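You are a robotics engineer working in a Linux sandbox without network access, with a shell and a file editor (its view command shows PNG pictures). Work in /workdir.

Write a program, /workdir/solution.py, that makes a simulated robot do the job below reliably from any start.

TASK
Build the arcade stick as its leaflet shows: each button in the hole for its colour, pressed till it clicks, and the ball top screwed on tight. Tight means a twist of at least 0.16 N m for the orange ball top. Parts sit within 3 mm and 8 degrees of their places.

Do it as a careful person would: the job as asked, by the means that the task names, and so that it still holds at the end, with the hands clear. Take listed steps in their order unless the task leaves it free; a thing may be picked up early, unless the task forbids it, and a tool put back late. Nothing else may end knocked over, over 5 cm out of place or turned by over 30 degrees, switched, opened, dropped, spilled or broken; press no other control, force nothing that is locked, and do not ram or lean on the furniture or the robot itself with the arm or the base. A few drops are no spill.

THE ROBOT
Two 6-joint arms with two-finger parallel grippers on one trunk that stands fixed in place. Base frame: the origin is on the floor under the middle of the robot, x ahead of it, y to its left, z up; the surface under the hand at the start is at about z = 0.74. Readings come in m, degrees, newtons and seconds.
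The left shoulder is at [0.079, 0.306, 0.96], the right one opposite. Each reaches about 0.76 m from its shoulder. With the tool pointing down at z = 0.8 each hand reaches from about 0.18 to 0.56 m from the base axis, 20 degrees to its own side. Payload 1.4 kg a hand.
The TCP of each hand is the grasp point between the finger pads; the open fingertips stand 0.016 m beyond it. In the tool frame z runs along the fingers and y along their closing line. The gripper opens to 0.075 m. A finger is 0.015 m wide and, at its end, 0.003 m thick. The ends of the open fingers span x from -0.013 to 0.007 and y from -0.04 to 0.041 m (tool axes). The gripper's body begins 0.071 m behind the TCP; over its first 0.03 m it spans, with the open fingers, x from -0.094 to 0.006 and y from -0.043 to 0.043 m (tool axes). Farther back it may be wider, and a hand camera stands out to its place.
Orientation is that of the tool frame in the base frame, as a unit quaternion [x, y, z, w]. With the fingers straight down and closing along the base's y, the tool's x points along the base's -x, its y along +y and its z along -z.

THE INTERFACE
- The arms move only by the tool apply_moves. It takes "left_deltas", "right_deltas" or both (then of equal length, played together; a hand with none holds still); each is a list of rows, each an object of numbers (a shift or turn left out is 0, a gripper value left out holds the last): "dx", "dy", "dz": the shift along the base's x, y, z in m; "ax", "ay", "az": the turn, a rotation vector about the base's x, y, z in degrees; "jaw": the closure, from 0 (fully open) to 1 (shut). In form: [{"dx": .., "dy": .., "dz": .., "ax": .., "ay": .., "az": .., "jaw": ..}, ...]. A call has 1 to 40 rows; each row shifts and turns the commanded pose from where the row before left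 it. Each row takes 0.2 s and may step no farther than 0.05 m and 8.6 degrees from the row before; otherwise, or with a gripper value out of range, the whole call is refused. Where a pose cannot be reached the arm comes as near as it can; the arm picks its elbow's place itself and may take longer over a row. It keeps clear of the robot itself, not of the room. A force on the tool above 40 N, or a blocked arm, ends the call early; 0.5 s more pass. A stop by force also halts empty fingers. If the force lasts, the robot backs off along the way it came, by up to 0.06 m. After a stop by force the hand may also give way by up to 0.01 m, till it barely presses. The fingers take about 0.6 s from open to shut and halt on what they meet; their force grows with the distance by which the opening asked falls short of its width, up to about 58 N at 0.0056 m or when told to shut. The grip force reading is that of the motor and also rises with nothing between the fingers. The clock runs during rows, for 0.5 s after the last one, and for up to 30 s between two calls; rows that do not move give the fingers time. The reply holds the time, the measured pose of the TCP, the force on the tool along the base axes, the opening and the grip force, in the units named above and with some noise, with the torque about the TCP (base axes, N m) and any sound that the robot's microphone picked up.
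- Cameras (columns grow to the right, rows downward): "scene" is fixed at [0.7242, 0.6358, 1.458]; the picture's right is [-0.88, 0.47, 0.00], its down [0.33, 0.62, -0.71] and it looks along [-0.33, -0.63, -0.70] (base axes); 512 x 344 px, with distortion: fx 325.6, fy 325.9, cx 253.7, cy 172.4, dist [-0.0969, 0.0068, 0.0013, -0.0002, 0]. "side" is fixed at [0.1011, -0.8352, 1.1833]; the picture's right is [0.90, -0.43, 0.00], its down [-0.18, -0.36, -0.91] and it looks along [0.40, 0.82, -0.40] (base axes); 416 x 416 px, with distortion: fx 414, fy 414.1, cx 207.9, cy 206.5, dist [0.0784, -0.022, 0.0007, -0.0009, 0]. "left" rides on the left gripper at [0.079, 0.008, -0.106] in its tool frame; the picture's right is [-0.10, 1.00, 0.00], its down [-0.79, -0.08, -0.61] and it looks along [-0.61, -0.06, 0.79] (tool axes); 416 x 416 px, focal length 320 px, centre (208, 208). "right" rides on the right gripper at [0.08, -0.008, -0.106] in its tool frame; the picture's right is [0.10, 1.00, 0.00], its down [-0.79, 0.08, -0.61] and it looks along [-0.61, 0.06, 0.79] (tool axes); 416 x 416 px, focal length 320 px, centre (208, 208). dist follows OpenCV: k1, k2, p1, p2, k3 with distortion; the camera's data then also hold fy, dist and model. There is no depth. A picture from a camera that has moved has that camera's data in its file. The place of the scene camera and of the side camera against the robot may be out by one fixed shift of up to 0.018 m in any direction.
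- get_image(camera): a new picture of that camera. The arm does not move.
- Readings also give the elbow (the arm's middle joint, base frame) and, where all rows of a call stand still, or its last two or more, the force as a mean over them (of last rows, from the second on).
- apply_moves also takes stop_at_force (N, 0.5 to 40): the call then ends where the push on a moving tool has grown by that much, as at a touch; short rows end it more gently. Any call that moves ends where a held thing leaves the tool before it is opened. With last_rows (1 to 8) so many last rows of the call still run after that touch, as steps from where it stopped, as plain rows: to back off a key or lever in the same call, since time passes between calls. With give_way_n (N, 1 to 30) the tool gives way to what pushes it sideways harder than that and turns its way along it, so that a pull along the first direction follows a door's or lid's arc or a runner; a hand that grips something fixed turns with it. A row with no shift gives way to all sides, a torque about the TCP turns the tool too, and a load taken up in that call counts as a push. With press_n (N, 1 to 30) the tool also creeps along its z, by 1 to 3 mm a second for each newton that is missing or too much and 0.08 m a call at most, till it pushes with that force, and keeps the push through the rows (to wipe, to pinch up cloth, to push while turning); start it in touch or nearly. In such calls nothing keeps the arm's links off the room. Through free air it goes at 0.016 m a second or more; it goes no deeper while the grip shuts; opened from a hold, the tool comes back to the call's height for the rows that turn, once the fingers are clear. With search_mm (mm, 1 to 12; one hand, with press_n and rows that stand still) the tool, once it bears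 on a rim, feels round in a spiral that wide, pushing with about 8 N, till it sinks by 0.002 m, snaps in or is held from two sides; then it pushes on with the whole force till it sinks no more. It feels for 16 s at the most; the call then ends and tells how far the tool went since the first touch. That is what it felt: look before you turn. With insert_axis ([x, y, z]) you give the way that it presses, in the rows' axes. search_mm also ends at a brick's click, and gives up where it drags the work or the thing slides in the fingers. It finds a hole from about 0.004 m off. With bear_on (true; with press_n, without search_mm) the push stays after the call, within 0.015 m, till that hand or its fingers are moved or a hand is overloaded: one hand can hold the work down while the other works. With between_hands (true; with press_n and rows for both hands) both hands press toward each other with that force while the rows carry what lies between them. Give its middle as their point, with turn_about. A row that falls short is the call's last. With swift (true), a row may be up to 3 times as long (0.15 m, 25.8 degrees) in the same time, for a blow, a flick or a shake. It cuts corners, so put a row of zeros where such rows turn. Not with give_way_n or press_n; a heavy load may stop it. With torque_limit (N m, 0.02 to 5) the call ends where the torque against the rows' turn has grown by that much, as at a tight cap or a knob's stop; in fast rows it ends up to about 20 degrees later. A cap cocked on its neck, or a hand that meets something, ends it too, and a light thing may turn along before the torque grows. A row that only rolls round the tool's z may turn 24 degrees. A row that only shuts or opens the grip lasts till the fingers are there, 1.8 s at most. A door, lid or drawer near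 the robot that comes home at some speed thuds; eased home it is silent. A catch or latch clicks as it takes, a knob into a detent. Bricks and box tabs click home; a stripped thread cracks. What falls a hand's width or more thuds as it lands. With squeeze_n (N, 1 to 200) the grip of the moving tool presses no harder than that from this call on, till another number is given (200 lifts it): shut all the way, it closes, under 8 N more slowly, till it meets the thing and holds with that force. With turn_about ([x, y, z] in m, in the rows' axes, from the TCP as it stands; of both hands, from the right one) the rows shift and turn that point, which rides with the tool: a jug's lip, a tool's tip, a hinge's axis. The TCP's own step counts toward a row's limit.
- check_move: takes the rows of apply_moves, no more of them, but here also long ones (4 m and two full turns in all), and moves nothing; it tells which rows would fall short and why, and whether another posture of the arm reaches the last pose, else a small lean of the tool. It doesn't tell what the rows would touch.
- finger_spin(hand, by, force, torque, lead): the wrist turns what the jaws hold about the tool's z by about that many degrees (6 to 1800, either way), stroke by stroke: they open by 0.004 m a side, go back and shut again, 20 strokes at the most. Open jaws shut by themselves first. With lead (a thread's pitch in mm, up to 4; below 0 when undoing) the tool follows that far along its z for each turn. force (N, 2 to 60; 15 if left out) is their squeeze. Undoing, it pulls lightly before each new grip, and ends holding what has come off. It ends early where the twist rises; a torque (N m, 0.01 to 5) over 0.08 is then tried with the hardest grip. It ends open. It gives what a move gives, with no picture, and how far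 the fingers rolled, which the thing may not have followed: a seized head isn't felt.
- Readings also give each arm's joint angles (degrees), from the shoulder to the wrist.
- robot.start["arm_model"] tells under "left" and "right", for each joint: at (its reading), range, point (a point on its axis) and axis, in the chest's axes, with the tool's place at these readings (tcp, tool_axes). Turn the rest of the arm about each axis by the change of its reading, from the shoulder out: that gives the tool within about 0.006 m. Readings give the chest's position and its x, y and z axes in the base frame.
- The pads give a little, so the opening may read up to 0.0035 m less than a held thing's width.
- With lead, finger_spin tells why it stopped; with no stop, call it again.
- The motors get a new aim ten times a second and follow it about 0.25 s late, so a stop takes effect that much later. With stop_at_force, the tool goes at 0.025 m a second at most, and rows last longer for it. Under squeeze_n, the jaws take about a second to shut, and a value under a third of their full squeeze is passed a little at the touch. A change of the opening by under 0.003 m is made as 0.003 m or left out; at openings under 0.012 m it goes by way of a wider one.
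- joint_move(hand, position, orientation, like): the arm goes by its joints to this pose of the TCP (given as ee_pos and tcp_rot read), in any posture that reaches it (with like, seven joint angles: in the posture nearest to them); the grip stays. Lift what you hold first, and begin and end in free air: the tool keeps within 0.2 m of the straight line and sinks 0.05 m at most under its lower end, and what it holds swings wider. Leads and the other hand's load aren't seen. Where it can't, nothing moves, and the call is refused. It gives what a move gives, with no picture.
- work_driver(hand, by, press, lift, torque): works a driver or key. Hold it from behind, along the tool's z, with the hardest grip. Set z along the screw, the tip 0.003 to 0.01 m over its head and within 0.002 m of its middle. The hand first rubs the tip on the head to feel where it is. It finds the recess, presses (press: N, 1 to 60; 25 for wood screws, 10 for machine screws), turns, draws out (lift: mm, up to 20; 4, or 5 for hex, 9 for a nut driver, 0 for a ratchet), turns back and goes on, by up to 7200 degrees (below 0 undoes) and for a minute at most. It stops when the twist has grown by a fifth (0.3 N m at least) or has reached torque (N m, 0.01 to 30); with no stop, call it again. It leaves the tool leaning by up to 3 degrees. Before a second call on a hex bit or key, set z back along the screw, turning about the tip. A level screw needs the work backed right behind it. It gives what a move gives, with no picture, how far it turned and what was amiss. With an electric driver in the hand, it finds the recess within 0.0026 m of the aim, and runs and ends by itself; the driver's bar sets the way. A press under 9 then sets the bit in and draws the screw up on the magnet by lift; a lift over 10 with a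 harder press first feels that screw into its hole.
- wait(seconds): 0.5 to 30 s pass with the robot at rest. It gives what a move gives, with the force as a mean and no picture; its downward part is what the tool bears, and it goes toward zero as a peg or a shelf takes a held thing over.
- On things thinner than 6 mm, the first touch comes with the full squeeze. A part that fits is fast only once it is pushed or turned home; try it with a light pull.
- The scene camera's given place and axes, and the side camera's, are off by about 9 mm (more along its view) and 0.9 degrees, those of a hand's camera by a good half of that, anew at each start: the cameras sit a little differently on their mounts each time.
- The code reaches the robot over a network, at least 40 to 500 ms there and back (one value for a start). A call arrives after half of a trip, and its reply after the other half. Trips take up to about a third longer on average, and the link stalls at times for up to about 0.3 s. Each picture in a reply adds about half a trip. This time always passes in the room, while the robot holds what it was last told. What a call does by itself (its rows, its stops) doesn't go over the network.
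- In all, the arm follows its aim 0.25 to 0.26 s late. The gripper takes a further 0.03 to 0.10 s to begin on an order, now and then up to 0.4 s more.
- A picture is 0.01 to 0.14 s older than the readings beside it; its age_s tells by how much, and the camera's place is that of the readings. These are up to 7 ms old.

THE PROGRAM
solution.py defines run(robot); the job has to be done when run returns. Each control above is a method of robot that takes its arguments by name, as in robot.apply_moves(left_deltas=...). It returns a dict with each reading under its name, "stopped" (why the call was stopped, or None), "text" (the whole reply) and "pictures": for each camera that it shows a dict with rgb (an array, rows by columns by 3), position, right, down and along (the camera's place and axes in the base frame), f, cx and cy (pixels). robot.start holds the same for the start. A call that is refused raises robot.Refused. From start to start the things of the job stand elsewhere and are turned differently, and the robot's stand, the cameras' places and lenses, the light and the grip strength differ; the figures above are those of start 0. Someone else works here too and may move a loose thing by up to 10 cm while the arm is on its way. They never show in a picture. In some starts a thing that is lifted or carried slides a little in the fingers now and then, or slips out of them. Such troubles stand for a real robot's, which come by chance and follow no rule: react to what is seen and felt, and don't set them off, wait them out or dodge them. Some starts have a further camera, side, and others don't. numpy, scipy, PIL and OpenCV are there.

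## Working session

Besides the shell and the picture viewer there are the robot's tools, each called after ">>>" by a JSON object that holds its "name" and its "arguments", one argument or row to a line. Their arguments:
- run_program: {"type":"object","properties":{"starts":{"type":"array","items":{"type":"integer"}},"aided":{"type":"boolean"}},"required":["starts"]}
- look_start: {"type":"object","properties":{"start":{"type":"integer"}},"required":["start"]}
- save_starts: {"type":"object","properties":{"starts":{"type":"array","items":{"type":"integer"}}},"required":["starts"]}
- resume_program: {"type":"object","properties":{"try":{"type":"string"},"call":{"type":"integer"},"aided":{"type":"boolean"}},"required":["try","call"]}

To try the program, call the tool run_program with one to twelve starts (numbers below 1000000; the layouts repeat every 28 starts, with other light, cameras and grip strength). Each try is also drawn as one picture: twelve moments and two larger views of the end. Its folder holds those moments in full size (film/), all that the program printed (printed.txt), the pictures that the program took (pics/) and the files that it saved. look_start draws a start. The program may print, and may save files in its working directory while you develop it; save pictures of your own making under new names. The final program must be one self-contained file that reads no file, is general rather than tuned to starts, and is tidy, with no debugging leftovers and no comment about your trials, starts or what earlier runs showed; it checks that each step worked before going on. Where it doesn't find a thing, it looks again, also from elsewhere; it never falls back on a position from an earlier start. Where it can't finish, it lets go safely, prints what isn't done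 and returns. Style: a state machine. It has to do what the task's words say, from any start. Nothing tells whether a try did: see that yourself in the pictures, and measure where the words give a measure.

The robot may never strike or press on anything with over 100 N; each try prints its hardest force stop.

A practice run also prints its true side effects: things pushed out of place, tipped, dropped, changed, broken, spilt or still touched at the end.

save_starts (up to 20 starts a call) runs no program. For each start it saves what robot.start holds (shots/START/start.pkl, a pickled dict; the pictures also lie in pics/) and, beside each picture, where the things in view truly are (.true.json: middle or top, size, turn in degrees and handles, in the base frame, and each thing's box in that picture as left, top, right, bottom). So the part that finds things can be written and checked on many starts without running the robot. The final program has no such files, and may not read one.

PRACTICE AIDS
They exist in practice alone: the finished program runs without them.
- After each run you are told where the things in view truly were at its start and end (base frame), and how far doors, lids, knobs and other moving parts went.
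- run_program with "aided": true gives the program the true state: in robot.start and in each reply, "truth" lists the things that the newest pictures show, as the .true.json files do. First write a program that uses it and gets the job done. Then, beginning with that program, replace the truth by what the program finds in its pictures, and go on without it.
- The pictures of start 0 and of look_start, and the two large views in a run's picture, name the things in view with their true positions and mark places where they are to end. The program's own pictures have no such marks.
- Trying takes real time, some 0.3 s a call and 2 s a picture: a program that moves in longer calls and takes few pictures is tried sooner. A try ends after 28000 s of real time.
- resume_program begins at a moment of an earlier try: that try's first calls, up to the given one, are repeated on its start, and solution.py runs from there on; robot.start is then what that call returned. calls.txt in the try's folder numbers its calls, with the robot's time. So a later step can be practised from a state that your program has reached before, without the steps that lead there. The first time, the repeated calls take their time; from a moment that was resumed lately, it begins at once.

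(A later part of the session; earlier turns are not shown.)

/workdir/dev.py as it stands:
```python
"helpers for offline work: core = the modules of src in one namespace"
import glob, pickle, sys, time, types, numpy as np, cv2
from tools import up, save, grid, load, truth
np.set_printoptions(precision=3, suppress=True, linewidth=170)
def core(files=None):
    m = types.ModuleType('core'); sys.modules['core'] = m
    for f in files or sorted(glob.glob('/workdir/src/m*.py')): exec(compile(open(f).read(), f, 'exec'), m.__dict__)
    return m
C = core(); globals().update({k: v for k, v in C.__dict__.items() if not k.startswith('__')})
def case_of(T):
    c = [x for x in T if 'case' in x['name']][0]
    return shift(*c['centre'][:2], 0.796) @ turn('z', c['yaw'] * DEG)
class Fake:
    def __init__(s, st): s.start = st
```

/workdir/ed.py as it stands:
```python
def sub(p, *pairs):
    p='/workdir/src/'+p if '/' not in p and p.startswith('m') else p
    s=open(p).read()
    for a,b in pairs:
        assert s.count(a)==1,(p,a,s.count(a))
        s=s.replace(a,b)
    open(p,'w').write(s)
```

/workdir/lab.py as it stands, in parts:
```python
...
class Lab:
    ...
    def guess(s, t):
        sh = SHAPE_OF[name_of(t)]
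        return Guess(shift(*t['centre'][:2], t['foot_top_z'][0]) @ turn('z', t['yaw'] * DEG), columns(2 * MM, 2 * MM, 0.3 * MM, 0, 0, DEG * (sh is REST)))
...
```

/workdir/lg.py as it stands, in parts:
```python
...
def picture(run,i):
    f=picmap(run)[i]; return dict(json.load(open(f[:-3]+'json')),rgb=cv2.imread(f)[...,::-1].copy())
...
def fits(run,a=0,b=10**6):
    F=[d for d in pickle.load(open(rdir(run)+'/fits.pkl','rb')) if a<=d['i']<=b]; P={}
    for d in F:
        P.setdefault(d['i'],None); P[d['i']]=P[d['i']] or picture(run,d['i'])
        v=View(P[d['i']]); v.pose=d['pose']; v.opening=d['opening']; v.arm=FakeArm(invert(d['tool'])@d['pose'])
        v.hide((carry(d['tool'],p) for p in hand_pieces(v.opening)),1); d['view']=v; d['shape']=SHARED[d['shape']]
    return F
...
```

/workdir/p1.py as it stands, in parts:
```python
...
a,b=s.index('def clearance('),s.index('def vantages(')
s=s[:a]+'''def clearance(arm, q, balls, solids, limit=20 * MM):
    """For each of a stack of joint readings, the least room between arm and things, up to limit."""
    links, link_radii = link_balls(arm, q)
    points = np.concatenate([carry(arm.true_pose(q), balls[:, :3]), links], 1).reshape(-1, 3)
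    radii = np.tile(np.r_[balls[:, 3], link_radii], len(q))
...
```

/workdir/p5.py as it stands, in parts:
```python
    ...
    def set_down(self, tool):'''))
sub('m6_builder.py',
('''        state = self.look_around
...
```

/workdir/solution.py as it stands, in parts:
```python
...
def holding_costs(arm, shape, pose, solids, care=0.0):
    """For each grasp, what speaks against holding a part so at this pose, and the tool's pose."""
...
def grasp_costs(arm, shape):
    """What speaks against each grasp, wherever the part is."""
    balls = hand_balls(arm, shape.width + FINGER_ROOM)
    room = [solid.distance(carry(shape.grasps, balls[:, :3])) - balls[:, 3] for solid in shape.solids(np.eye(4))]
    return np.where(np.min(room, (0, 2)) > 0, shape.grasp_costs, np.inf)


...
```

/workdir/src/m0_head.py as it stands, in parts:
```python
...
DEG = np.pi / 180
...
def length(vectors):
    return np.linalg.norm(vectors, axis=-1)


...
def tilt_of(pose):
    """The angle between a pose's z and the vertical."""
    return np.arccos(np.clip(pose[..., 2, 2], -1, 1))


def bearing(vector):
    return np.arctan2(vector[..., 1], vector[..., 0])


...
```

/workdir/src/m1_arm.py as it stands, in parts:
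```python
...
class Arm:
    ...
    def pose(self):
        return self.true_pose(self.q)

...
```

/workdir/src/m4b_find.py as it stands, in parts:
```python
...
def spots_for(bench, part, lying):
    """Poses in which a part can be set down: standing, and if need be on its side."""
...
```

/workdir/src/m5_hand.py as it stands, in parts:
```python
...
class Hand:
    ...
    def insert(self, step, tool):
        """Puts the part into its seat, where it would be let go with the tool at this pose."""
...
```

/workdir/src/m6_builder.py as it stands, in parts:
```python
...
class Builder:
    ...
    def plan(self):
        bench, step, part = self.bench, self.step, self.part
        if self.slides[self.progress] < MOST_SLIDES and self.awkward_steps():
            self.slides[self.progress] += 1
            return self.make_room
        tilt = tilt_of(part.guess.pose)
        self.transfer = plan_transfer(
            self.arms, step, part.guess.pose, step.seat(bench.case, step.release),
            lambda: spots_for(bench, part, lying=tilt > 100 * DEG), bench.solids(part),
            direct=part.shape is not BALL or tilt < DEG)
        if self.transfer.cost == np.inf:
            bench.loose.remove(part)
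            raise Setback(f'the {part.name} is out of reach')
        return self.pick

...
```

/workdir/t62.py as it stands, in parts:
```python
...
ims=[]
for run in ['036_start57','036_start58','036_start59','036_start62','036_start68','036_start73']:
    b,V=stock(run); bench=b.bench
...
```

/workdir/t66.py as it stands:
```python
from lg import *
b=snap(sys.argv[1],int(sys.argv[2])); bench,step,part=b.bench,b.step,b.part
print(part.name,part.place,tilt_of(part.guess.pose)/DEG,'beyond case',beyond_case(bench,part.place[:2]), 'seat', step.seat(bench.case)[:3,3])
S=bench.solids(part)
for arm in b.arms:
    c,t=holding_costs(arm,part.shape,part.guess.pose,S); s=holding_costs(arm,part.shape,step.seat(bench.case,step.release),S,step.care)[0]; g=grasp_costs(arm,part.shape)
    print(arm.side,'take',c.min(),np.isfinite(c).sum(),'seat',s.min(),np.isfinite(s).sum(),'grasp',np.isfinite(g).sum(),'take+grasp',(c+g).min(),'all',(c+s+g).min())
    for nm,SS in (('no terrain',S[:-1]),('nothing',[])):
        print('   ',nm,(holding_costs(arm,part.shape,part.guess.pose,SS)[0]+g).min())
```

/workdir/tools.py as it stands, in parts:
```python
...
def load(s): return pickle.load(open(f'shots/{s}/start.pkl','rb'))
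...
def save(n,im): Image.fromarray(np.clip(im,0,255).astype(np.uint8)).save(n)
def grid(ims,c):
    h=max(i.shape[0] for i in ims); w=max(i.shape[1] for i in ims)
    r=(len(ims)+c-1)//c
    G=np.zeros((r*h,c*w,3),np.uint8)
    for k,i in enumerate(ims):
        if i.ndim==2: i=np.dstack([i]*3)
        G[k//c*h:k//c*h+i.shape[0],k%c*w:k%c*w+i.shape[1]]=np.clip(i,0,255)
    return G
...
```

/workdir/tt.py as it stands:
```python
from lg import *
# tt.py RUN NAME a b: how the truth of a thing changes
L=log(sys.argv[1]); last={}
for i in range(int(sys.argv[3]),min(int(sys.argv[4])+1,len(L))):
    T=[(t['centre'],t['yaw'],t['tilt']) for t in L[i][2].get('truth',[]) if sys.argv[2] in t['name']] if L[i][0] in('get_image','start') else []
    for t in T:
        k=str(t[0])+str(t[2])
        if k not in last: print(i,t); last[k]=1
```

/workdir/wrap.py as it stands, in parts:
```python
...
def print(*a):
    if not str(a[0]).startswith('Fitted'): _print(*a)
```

```bash
cd /workdir; for s in 57 73; do grep -v colour runs/036_start$s/trace.txt | grep -n -m3 -B7 "out of reach" | cut -c1-150 | head -34; done
```

```text
42-245-263 pick 10s 0.66/1.3 0.58/1.4 0.63/0.7 0.60/1.9 0.60/0.7 0.61/0.3 
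43-263-265 bring 1s  SETBACK the right arm dropped
44-265-268 recover 1s  
45-268-271 reassess 2s  
46-271-287 search 14s 0.18/1.0 0.37/2.6 0.12/1.2 0.80/3.1 0.35/1.1 0.38/0.5 
47-287-287 choose 0s  === blue button 
48-287-291 study 4s 0.33/1.8 0.22/0.9 0.39/2.5 0.13/1.3 0.40/2.2 0.64/1.0 
49:291-291 plan 6s  SETBACK the blue button is out of reach
50-291-294 recover 1s  
51-294-296 reassess 2s  
52-296-312 search 19s 0.18/2.0 0.18/2.1 0.13/2.3 0.13/2.6 0.18/1.2 0.21/1.4 
53-312-312 choose 0s  === blue button 
54-312-316 study 5s 0.17/0.4 0.30/2.1 0.19/1.1 0.21/2.1 0.57/2.5 0.78/1.3 
55:316-316 plan 4s  SETBACK the blue button is out of reach
56-316-319 recover 1s  
57-319-321 reassess 1s  
58-321-337 search 14s 0.14/0.6 0.23/1.3 0.40/2.8 0.61/2.6 0.76/2.1 0.37/0.3 
59-337-337 choose 0s  === blue button 
60-337-341 study 7s 0.27/2.8 0.19/1.0 0.32/1.7 0.16/1.3 0.65/3.3 0.51/1.7 
61:341-341 plan 12s  SETBACK the blue button is out of reach
29-198-198 choose 0s  === red button 
30-198-202 study 3s 0.52/2.0 0.30/1.6 0.29/2.2 0.23/0.8 0.28/0.8 0.27/1.0 SETBACK the red button is not where it was seen
31-202-205 recover 1s  
32-205-207 reassess 1s  
33-207-222 search 15s 0.17/3.2 0.16/4.9 0.26/4.2 0.25/2.6 0.05/1.5 0.24/3.4 
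34-222-222 choose 0s  === red button 
35-222-226 study 6s 0.35/1.1 0.28/1.2 0.30/0.9 0.25/1.4 0.42/1.6 0.62/0.5 
36:226-226 plan 7s  SETBACK the red button is out of reach
--
77-380-395 pick 8s 0.82/1.0 0.83/1.0 0.82/1.0 0.85/1.2 0.82/0.6 0.80/0.6 
78-395-397 bring 1s  SETBACK the right arm dropped
79-397-400 recover 1s  
80-400-403 reassess 2s  
81-403-419 search 20s 0.20/2.1 0.32/2.3 0.14/1.6 0.27/2.1 0.05/1.1 0.21/3.5 
82-419-419 choose 0s  === blue button 
83-419-423 study 5s 0.24/3.2 0.18/1.3 0.29/1.0 0.16/2.3 0.42/3.1 0.45/1.3 
84:423-423 plan 13s  SETBACK the blue button is out of reach
85-423-426 recover 1s  
86-426-428 reassess 1s  
87-428-444 search 15s 0.23/1.6 0.40/2.0 0.22/1.8 0.38/4.0 0.62/1.0 0.44/1.9 
88-444-444 choose 0s  === blue button 
89-444-448 study 5s 0.21/1.2 0.31/2.4 0.29/2.2 0.29/1.2 0.38/3.0 0.31/0.7 
90:448-448 plan 11s  SETBACK the blue button is out of reach
```

```bash
cd /workdir; cat >> t66.py <<'E'
print('axis',part.guess.pose[:3,2], 'bearing %.0f'%(bearing(part.guess.pose[:3,2])/DEG), 'case yaw %.0f'%(bearing(bench.case[:3,0])/DEG), [(p.name,(p.place-part.place).round(3)) for p in bench.loose if p is not part and length(p.place-part.place)<.12])
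spots=spots_for(bench,part,True); print(len(spots))
for arm in b.arms:
    c,t=holding_costs(arm,part.shape,part.guess.pose,S); g=grasp_costs(arm,part.shape); P=np.r_[-180:180:5, 52.5, 57, 58.5, 61.5, 63]
    R=np.array([holding_costs(arm,part.shape,s,S)[0] for s in spots]); up=np.array([tilt_of(s)<DEG for s in spots])
    for k in np.argsort(c+g)[:8]:
        if np.isfinite(c[k]+g[k]): print(arm.side,'hold',k//len(P),'pitch',P[k%len(P)],'cost %.1f+%.0f'%(c[k],g[k]),'lean %.0f'%(180-tilt_of(t[k])/DEG),'upright spot %.1f'%R[up,k].min(),'lying spot %.1f'%R[~up,k].min())
E
python3 t66.py 036_start57 291; python3 t66.py 036_start73 423; python3 t66.py 036_start73 226; python3 - <<'E'
import sys; sys.path.insert(0,'/workdir')
from lg import *
ims=[]
for run,i in [('036_start57',289),('036_start57',291),('036_start73',421),('036_start73',423),('036_start73',224),('036_start73',226)]:
    im=picture(run,i)['rgb']; im=(255*(im/255.)**0.7).astype(np.uint8); cv2.putText(im,run+' '+str(i),(4,16),0,0.6,(255,255,0),2); ims.append(im)
save('/workdir/v/a.png',grid(ims,3))
E
```

```text
blue button [ 0.53  -0.173  0.757] 82.40535663140855 beyond case 0.03686306341247472 seat [ 0.569 -0.012  0.775]
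right take 0.627790596460149 45 seat 1.9931931607151603 52 grasp 308 take+grasp 4.056314054820216 all inf
    no terrain 4.056314054820216
    nothing 0.4604750080408065
left take inf 0 seat 2.2046392847045584 57 grasp 308 take+grasp inf all inf
    no terrain inf
    nothing 7.679534616705283
axis [ 0.985 -0.112  0.132] bearing -7 case yaw -4 []
36
right hold 1 pitch 85.0 cost 2.1+2 lean 15 upright spot inf lying spot 0.0
right hold 0 pitch 85.0 cost 4.3+0 lean 15 upright spot inf lying spot 0.3
right hold 1 pitch 90.0 cost 2.4+2 lean 17 upright spot inf lying spot 0.1
right hold 1 pitch 95.0 cost 2.8+2 lean 20 upright spot inf lying spot 0.1
right hold 0 pitch 90.0 cost 4.8+0 lean 17 upright spot inf lying spot 0.5
right hold 1 pitch 100.0 cost 3.2+2 lean 23 upright spot inf lying spot 0.2
right hold 0 pitch 95.0 cost 5.3+0 lean 20 upright spot inf lying spot 0.7
right hold 1 pitch 105.0 cost 3.7+2 lean 27 upright spot inf lying spot 0.4
blue button [ 0.491 -0.267  0.757] 82.40535663140855 beyond case 0.09774309849547144 seat [ 0.429 -0.055  0.775]
right take 0.005755562671051649 53 seat 0.5215272012396398 99 grasp 308 take+grasp 0.373739815213232 all inf
    no terrain 0.373739815213232
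    nothing 0.373739815213232
left take inf 0 seat 0.8364519024709821 96 grasp 308 take+grasp inf all inf
    no terrain inf
    nothing inf
axis [0.98  0.146 0.132] bearing 8 case yaw -90 []
36
right hold 0 pitch 80.0 cost 0.4+0 lean 2 upright spot inf lying spot 0.3
right hold 0 pitch 85.0 cost 0.4+0 lean 3 upright spot inf lying spot 0.3
right hold 0 pitch 90.0 cost 0.6+0 lean 8 upright spot inf lying spot 0.4
right hold 0 pitch 75.0 cost 0.6+0 lean 7 upright spot inf lying spot 0.5
right hold 0 pitch 95.0 cost 0.8+0 lean 13 upright spot inf lying spot 0.7
right hold 0 pitch 100.0 cost 1.1+0 lean 18 upright spot inf lying spot 0.9
right hold 0 pitch 105.0 cost 1.3+0 lean 23 upright spot inf lying spot 1.2
right hold 0 pitch 110.0 cost 1.6+0 lean 28 upright spot inf lying spot 1.4
red button [ 0.611 -0.104  0.757] 82.40535663140855 beyond case 0.07424561975295979 seat [ 0.459 -0.014  0.775]
right take 0.48346261233367316 26 seat 0.4251075937652466 104 grasp 308 take+grasp 1.378818191848609 all inf
    no terrain 1.378818191848609
    nothing 1.378818191848609
left take inf 0 seat 0.7455150551606677 96 grasp 308 take+grasp inf all inf
    no terrain inf
    nothing 16.58678595688813
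axis [0.889 0.439 0.132] bearing 26 case yaw -90 [('ball top', array([ 0.04 ,  0.1  , -0.002]))]
36
right hold 0 pitch 110.0 cost 1.4+0 lean 28 upright spot inf lying spot 1.4
right hold 0 pitch 115.0 cost 1.7+0 lean 33 upright spot inf lying spot 1.7
right hold 1 pitch 110.0 cost 0.6+2 lean 28 upright spot inf lying spot 0.6
right hold 1 pitch 115.0 cost 0.8+2 lean 33 upright spot inf lying spot 0.8
right hold 2 pitch 110.0 cost 0.5+5 lean 28 upright spot inf lying spot 0.5
right hold 2 pitch 115.0 cost 0.7+5 lean 33 upright spot inf lying spot 0.7
right hold 1 pitch 120.0 cost 5.1+2 lean 40 upright spot inf lying spot 1.1
right hold 0 pitch 120.0 cost 7.5+0 lean 40 upright spot inf lying spot 2.0
```

View /workdir/v/a.png

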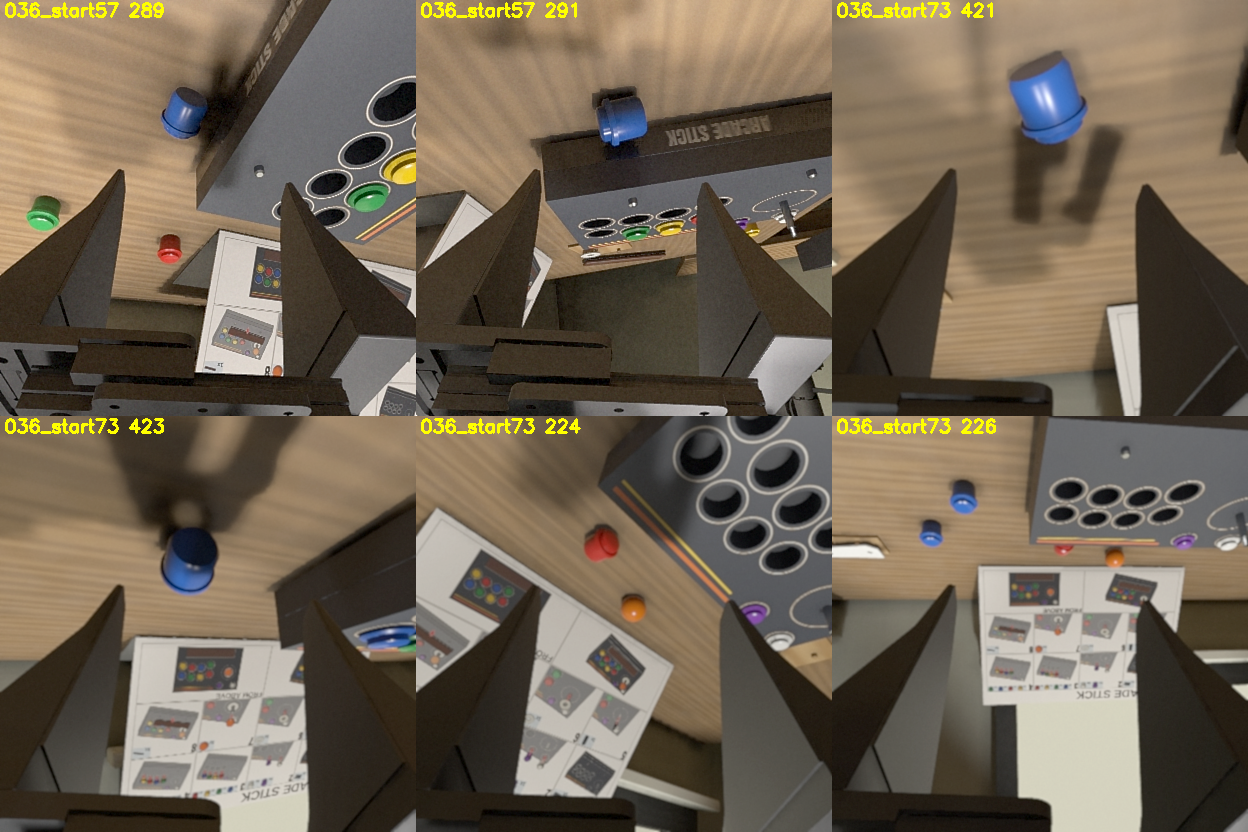

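```bash
cd /workdir; python3 - <<'E'
from ed import sub
sub('m6_builder.py',("lying=tilt > 100 * DEG","lying=tilt > 45 * DEG"))
E
tail -32 runs/036_start58/trace.txt | cut -c1-150; grep -n -A28 "dropped" runs/036_start60/trace.txt | cut -c1-150 | head -90
```

```text
1130    colour brown True [ 0.36 -0.25] 0.39
1132    colour brown True [ 0.38 -0.25] 0.55
1134    colour brown True [ 0.36 -0.28] 0.66
1136    colour brown True [ 0.36 -0.25] 0.68
1138    colour brown True [ 0.36 -0.26] 0.71
1128-1141 pick 5s 0.64/0.5 0.56/0.7 0.59/1.1 0.55/0.9 0.54/1.1 
1141-1143 bring 2s  SETBACK the left arm dropped
1143-1146 recover 1s  
1146-1149 reassess 1s  
1150    colour brown False [ 0.12 -0.09] 0.10
1150    colour brown False [ 0.07 -0.07] 0.39
1152    colour brown False [ 0.08 -0.04] 0.24
1152    colour brown False [ 0.08 -0.04] 0.19
1154    colour brown False [ 0.15 -0.1 ] 0.28
1154    colour brown False [ 0.13 -0.12] 0.31
1157    colour brown False [ 0.1  -0.08] 1.07
1157    colour brown False [ 0.1 -0.1] 1.02
1149-1166 search 11s 0.09/2.6 0.12/3.0 0.20/2.6 0.35/7.3 0.18/1.0 0.01/2.1 
1166-1224 look_around 22s  
1224-1229 find_case 4s  
1229-1245 calibrate 10s  
1245-1245 choose 0s  === palm rest SETBACK the palm rest is not to be seen
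1245-1248 recover 1s  
1248-1250 reassess 1s  
1251    colour brown False [ 0.06 -0.05] 1.10
1251    colour brown False [ 0.08 -0.03] 1.31
1253    colour brown False [ 0.08 -0.09] 0.19
1253    colour brown False [ 0.08 -0.09] 0.19
1255    colour brown True [ 0.44 -0.26] -0.89
1255    colour brown True [ 0.46 -0.26] -0.92
1250-1255 search 3s 0.02/0.7 0.04/2.4 0.06/1.6 0.12/1.0 0.45/3.8 0.52/2.7 
1255-1259 finish 2s  
39:171-173 bring 1s  SETBACK the right arm dropped
40-173-176 recover 1s  
41-176-179 reassess 1s  
42-180    colour red False [-0.09  0.  ] -1.04
43-180    colour red False [-0.08  0.  ] -0.90
44-182    colour red False [-0.03  0.  ] -0.27
45-182    colour red False [0.   0.03] 0.07
46-184    colour red False [-0.02  0.02] -0.21
47-184    colour red False [-0.03  0.02] -0.19
48-187    colour red False [-0.06  0.06] -1.39
49-187    colour red False [-0.06  0.06] -1.39
50-179-196 search 18s 0.53/1.4 0.38/1.4 0.41/2.2 0.00/2.7 0.31/2.3 0.12/1.4 
51-196-196 choose 0s  === red button 
52-196-200 study 5s 0.25/0.8 0.26/1.6 0.20/1.8 0.40/1.7 0.22/1.3 0.23/1.2 SETBACK the red button is not where it was seen
53-200-203 recover 1s  
54-203-205 reassess 1s  
55-206    colour red False [-0.05  0.  ] -0.24
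56-206    colour red False [-0.02  0.  ] -0.18
57-208    colour red False [0. 0.] -0.76
58-208    colour red False [-0.06  0.  ] -0.59
59-210    colour red False [-0.06  0.06] -0.52
60-210    colour red False [-0.06  0.03] -1.33
61-213    colour red False [-0.01  0.01] -0.12
62-213    colour red False [-0.03  0.01] -0.10
63-205-222 search 14s 0.30/3.8 0.19/1.3 0.23/2.1 0.35/2.3 0.78/3.9 0.78/3.7 
64-222-222 choose 0s  === red button 
65-222-226 study 2s  SETBACK the red button is not where it was seen
66-226-229 recover 1s  
67-229-231 reassess 1s  
```

```bash
cd /workdir; python3 tt.py 036_start58 rest 1120 1260; python3 lg.py pics 036_start58 1146 1166; cp v/a.png v/b.png;  python3 lg.py fits 036_start58 1251 1255
```

```text
1123 ([0.483, 0.377, 0.748], 2.0, 0)
1149 ([0.419, 0.103, 0.81], -68.0, 5)
```

View /workdir/v/b.png

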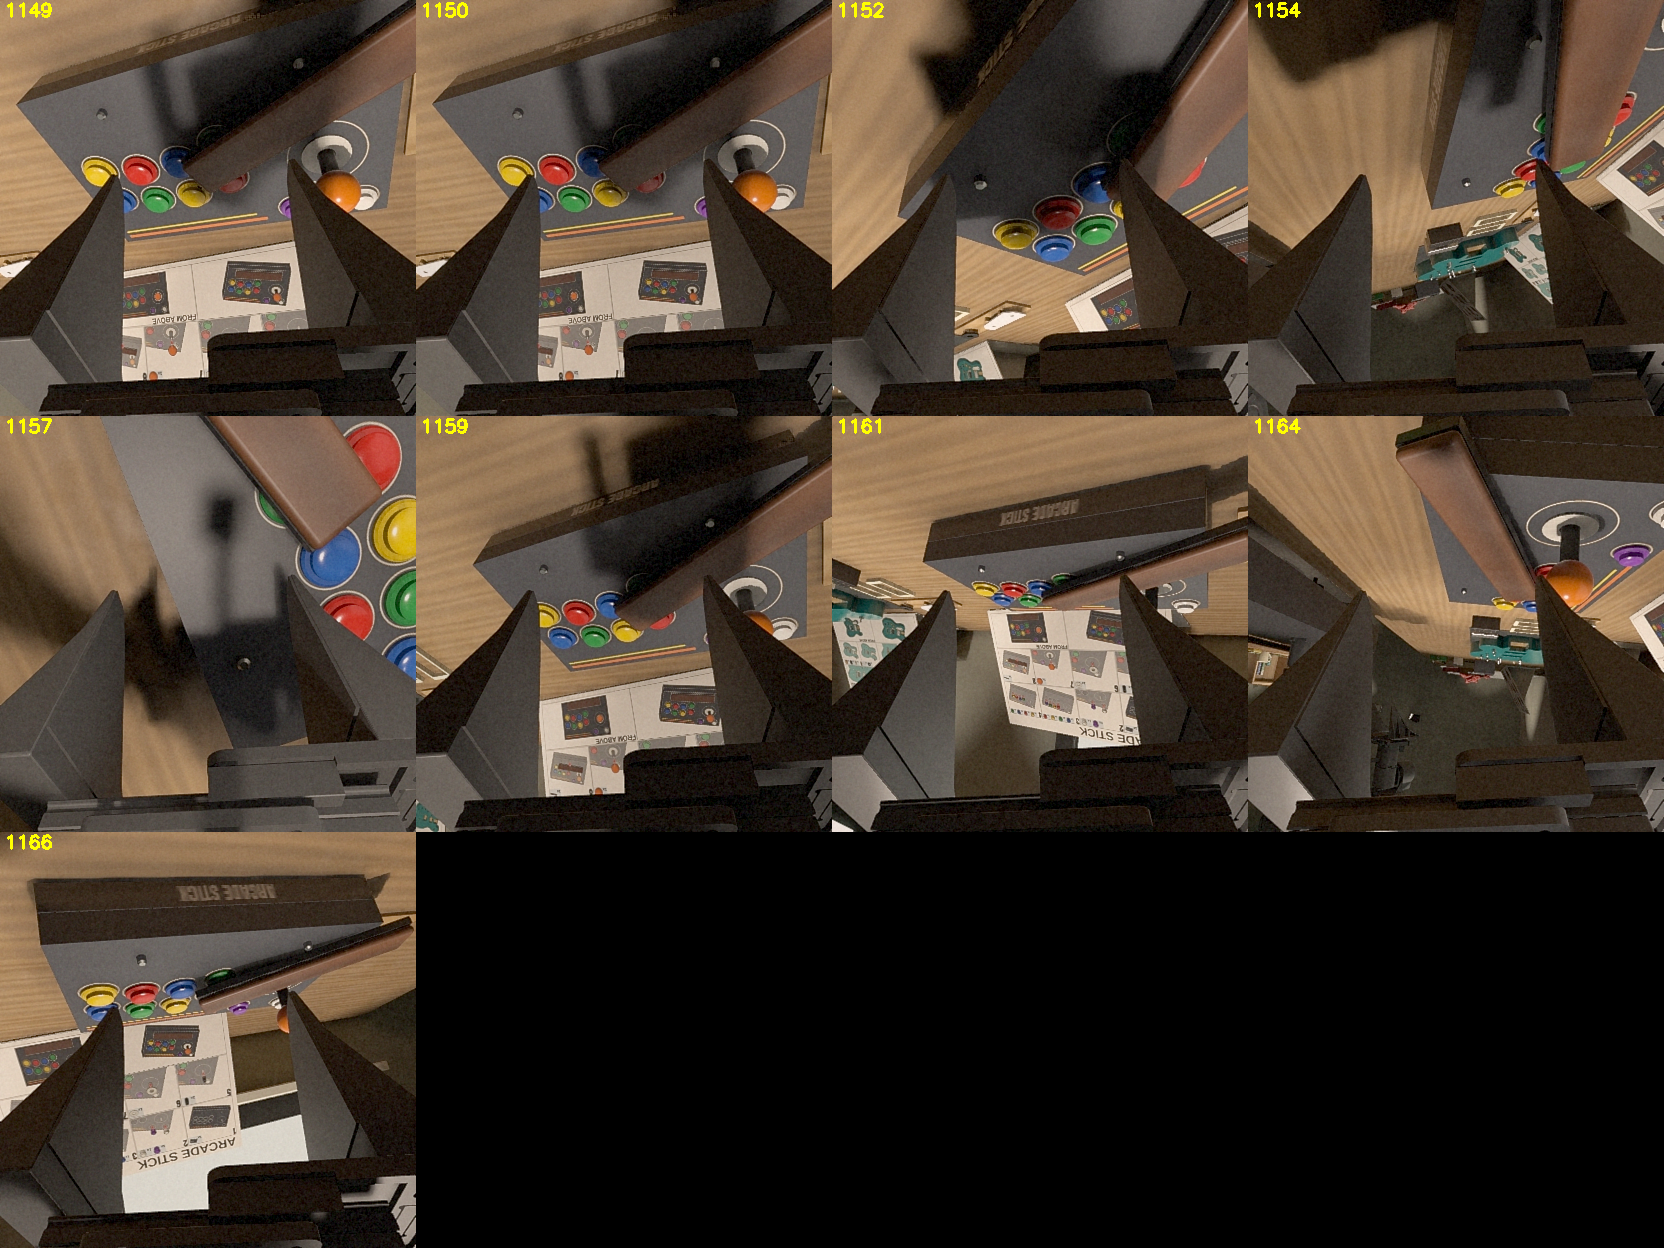

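View /workdir/v/a.png

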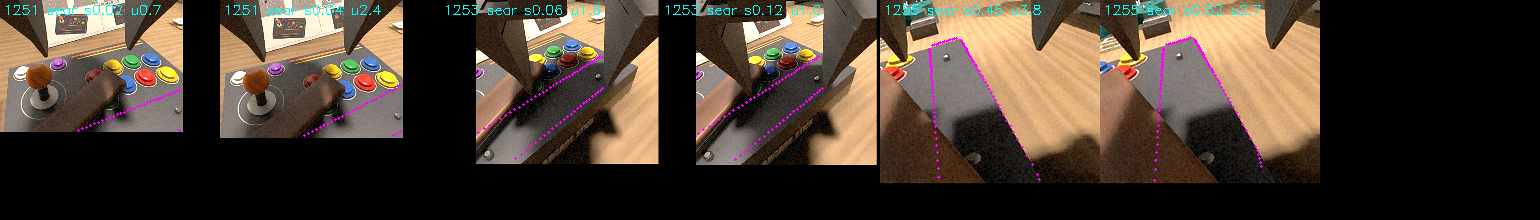

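```bash
cd /workdir; python3 tt.py 036_start60 'red arc' 160 600; grep -v colour runs/036_start60/trace.txt | sed -n '34,62p' | cut -c1-150;  python3 lg.py pics 036_start60 189 226
```

```text
160 ([0.624, -0.3, 0.756], 53.0, 0)
160 ([0.583, -0.08, 0.756], 37.0, 0)
179 ([0.531, -0.063, 0.756], 106.0, 86)
369 ([0.506, -0.02, 0.756], -68.0, 84)
401 ([0.35, -0.105, 0.824], -60.0, 84)
407 ([0.353, -0.101, 0.808], -55.0, 83)
418 ([0.353, -0.101, 0.808], -42.0, 88)
222-222 choose 0s  === red button 
222-226 study 2s  SETBACK the red button is not where it was seen
226-229 recover 1s  
229-231 reassess 1s  
231-247 search 12s 0.71/2.6 0.75/4.3 0.62/3.0 0.63/2.1 0.56/3.0 0.59/2.3 
247-305 look_around 23s  
305-310 find_case 4s  
310-325 calibrate 10s  
325-325 choose 0s  === red button 
325-331 study 7s  SETBACK the red button is not where it was seen
331-334 recover 1s  
334-336 reassess 1s  
336-352 search 15s 0.38/1.6 0.21/1.8 -0.04/0.6 0.47/1.8 0.15/1.6 0.31/0.5 
352-352 choose 0s  === red button 
352-356 study 5s 0.21/0.8 0.13/1.3 0.42/2.2 0.28/1.7 0.24/1.7 0.24/1.3 
356-356 plan 11s  right cost 13.3 lean 15 direct
356-364 pick 4s  SETBACK the fingers have missed the red button
364-367 recover 1s  
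367-369 reassess 1s  
369-385 search 16s 0.18/2.3 0.02/3.2 0.06/3.1 0.58/2.5 0.19/1.5 0.61/0.3 
385-385 choose 0s  === red button 
385-389 study 5s 0.23/0.9 0.09/0.8 0.42/2.7 0.38/1.9 0.17/1.8 0.14/1.0 
389-389 plan 5s  right cost 7.6 lean 15 direct
389-398 pick 4s  
398-406 bring 6s 0.24/3.8 0.31/3.4 
406-407 inspect 1s 0.46/2.4 0.53/4.5 
407-413 press 4s  SETBACK the red button has not clicked
413-416 recover 1s  
416-418 reassess 1s  
```

View /workdir/v/a.png

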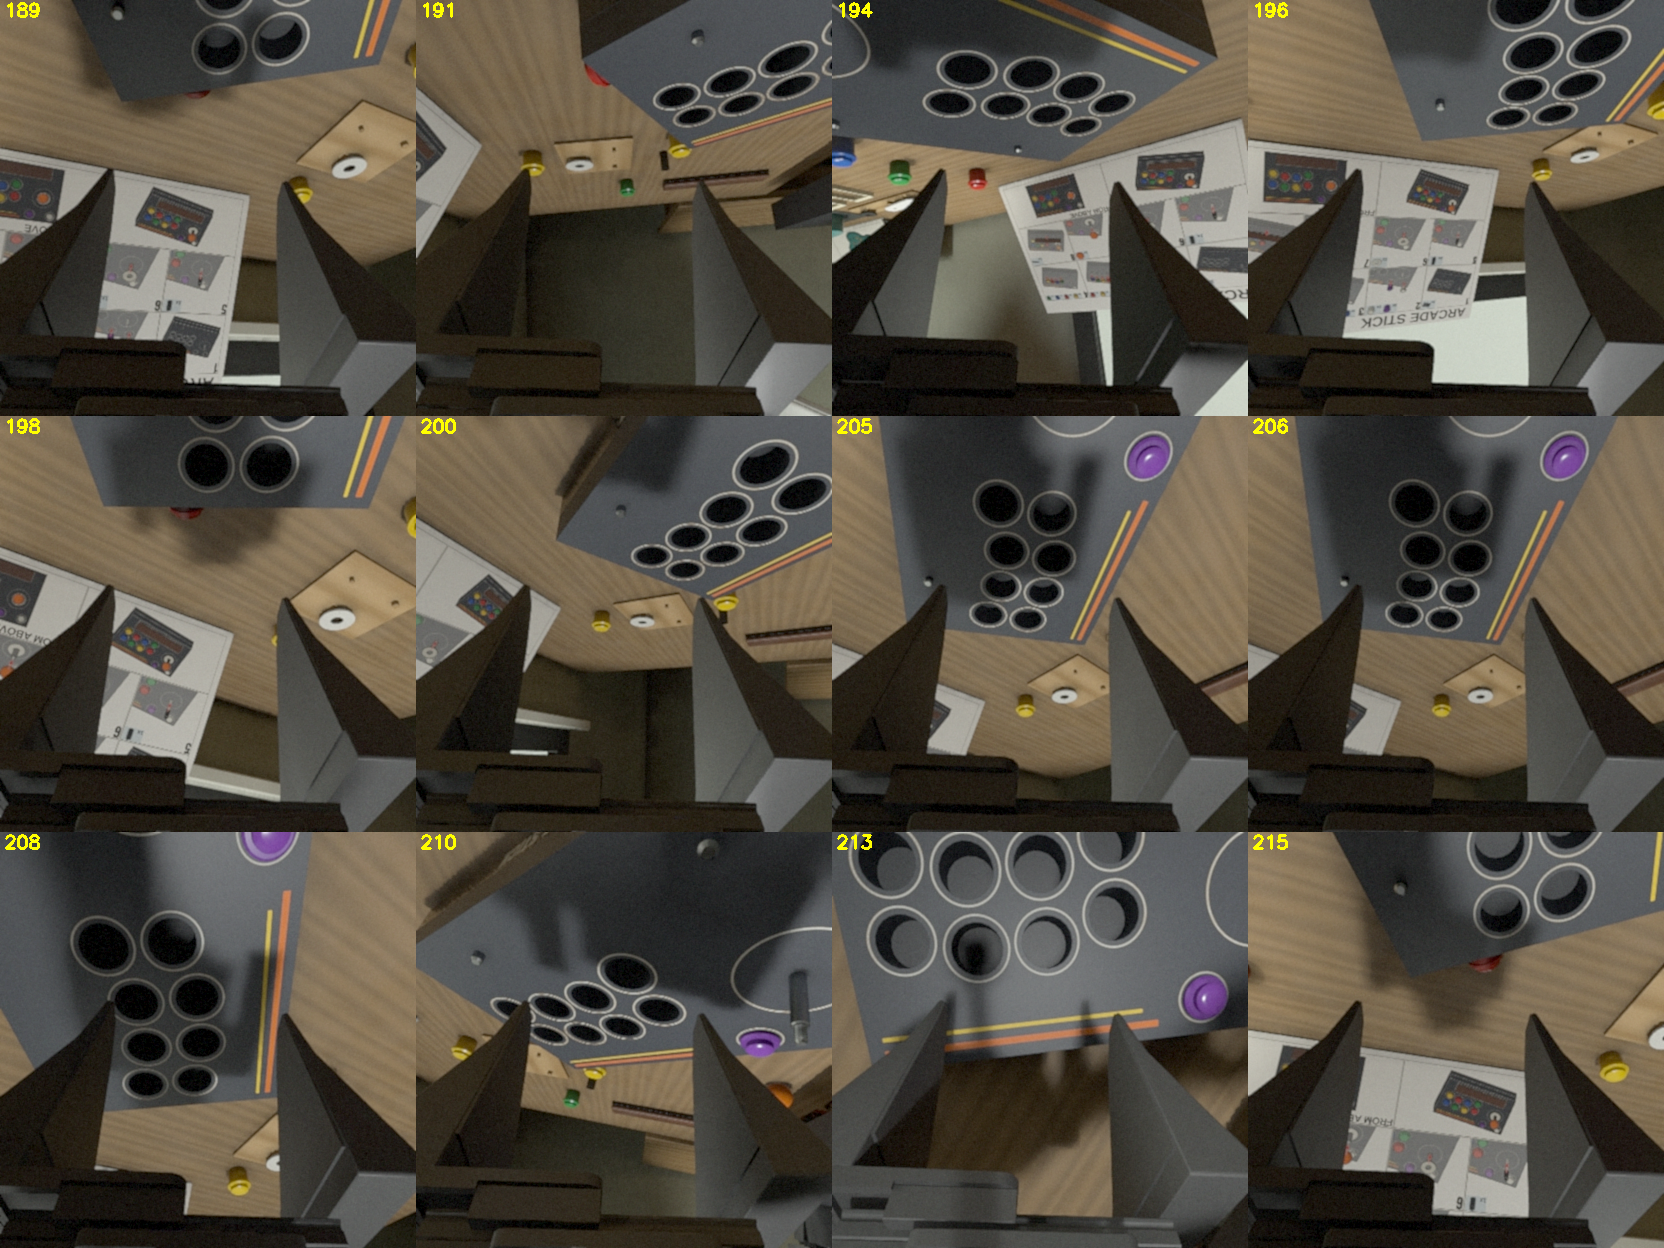

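```bash
cd /workdir; sed -n '/^407-413/,$p' runs/036_start60/trace.txt | cut -c1-130 | head -40; cat > t67.py <<'E'
from lg import *
# the seat checks and in-hand fits of normal runs
seat={}; held={}
for d in sorted(sum((glob.glob('/workdir/runs/%s*'%r) for r in sys.argv[1:]),[])):
    F=pickle.load(open(d+'/fits.pkl','rb')); run=d.split('/')[-1]
    by={}
    for f in F: by.setdefault((f['i'],f['state']),[]).append(f)
    for (i,st),fs in by.items():
        nm={14:'big',15:'small',16:'cover',17:'washer',18:'ball',19:'rest',20:'big',21:'small'}.get(fs[0]['shape'])
        if st in('inspect','screw') and len(fs)==2: seat.setdefault(nm,[]).append((fs[0]['score'],fs[0]['surprise'],fs[1]['score'],run,i))
        if st in('bring','hand_over'): held.setdefault(nm,[]).append((fs[-1]['score'],fs[-1]['surprise'],len(fs),run,i))
for k,v in seat.items():
    a=np.array([x[:3] for x in v]); print('seat',k,len(v),'score',np.percentile(a[:,0],[0,2,10,50]),'surprise',np.percentile(a[:,1],[50,90,98,100]),'askew-home',np.percentile(a[:,2]-a[:,0],[50,90,98,100]))
for k,v in held.items():
    a=np.array([x[:3] for x in v]); print('held',k,len(v),'score',np.percentile(a[:,0],[0,2,10,50]),'surprise',np.percentile(a[:,1],[50,90,98,100]),'refits',(a[:,2]>1).sum())
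E
python3 t67.py 034 035; python3 lg.py fits 036_start60 399 440
```

```text
407-413 press 4s  SETBACK the red button has not clicked
413-416 recover 1s  
416-418 reassess 1s  
419    colour red True [ 1.28 -0.12] 0.19
419    colour red True [ 1.28 -0.17] 0.22
418-419 search 1s 0.43/1.3 0.53/3.9 
419-425 press 5s  SETBACK the red button has not clicked
425-428 recover 1s  
428-430 reassess 1s  
431    colour red True [ 1.2  -0.08] -0.28
431    colour red True [ 1.14 -0.14] -0.18
430-431 search 1s 0.42/1.9 0.47/4.2 
431-437 press 4s  SETBACK the red button has not clicked
437-440 recover 1s  
440-442 reassess 1s  
443    colour red True [ 1.1 -0.2] 0.25
443    colour red True [ 1.25 -0.19] 0.31
445    colour red True [ 1.22 -0.14] -0.11
445    colour red True [ 1.28 -0.07] -0.11
442-445 search 3s 0.39/1.4 0.51/3.1 0.44/1.8 0.40/3.2 
445-451 press 4s  SETBACK the red button has not clicked
451-455 finish 2s  
seat small 48 score [0.447 0.471 0.529 0.676] surprise [0.863 1.546 1.753 1.915] askew-home [0.016 0.084 0.102 0.104]
seat big 199 score [0.424 0.479 0.536 0.732] surprise [0.888 1.55  2.668 3.273] askew-home [0.022 0.088 0.131 0.145]
seat cover 28 score [0.215 0.271 0.333 0.626] surprise [0.634 0.961 1.063 1.133] askew-home [0.003 0.037 0.081 0.1  ]
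seat washer 24 score [0.691 0.697 0.721 0.763] surprise [1.578 2.062 2.143 2.195] askew-home [0.001 0.005 0.006 0.006]
seat ball 48 score [0.654 0.665 0.74  0.818] surprise [0.849 1.487 1.965 1.966] askew-home [-0.001  0.001  0.024  0.028]
seat rest 25 score [0.552 0.581 0.66  0.779] surprise [1.199 2.063 2.251 2.313] askew-home [0.003 0.065 0.09  0.106]
held small 55 score [0.369 0.373 0.402 0.516] surprise [1.551 2.023 3.234 3.479] refits 0
held big 201 score [0.367 0.392 0.439 0.532] surprise [1.251 2.208 3.02  3.356] refits 7
held cover 36 score [0.271 0.297 0.345 0.515] surprise [1.4   2.398 2.82  3.237] refits 1
held washer 27 score [0.532 0.533 0.551 0.675] surprise [2.021 3.021 3.326 3.384] refits 4
held ball 38 score [0.538 0.547 0.587 0.706] surprise [1.078 2.048 2.685 2.744] refits 1
held rest 29 score [0.639 0.647 0.68  0.778] surprise [1.16  1.983 2.713 3.212] refits 0
```

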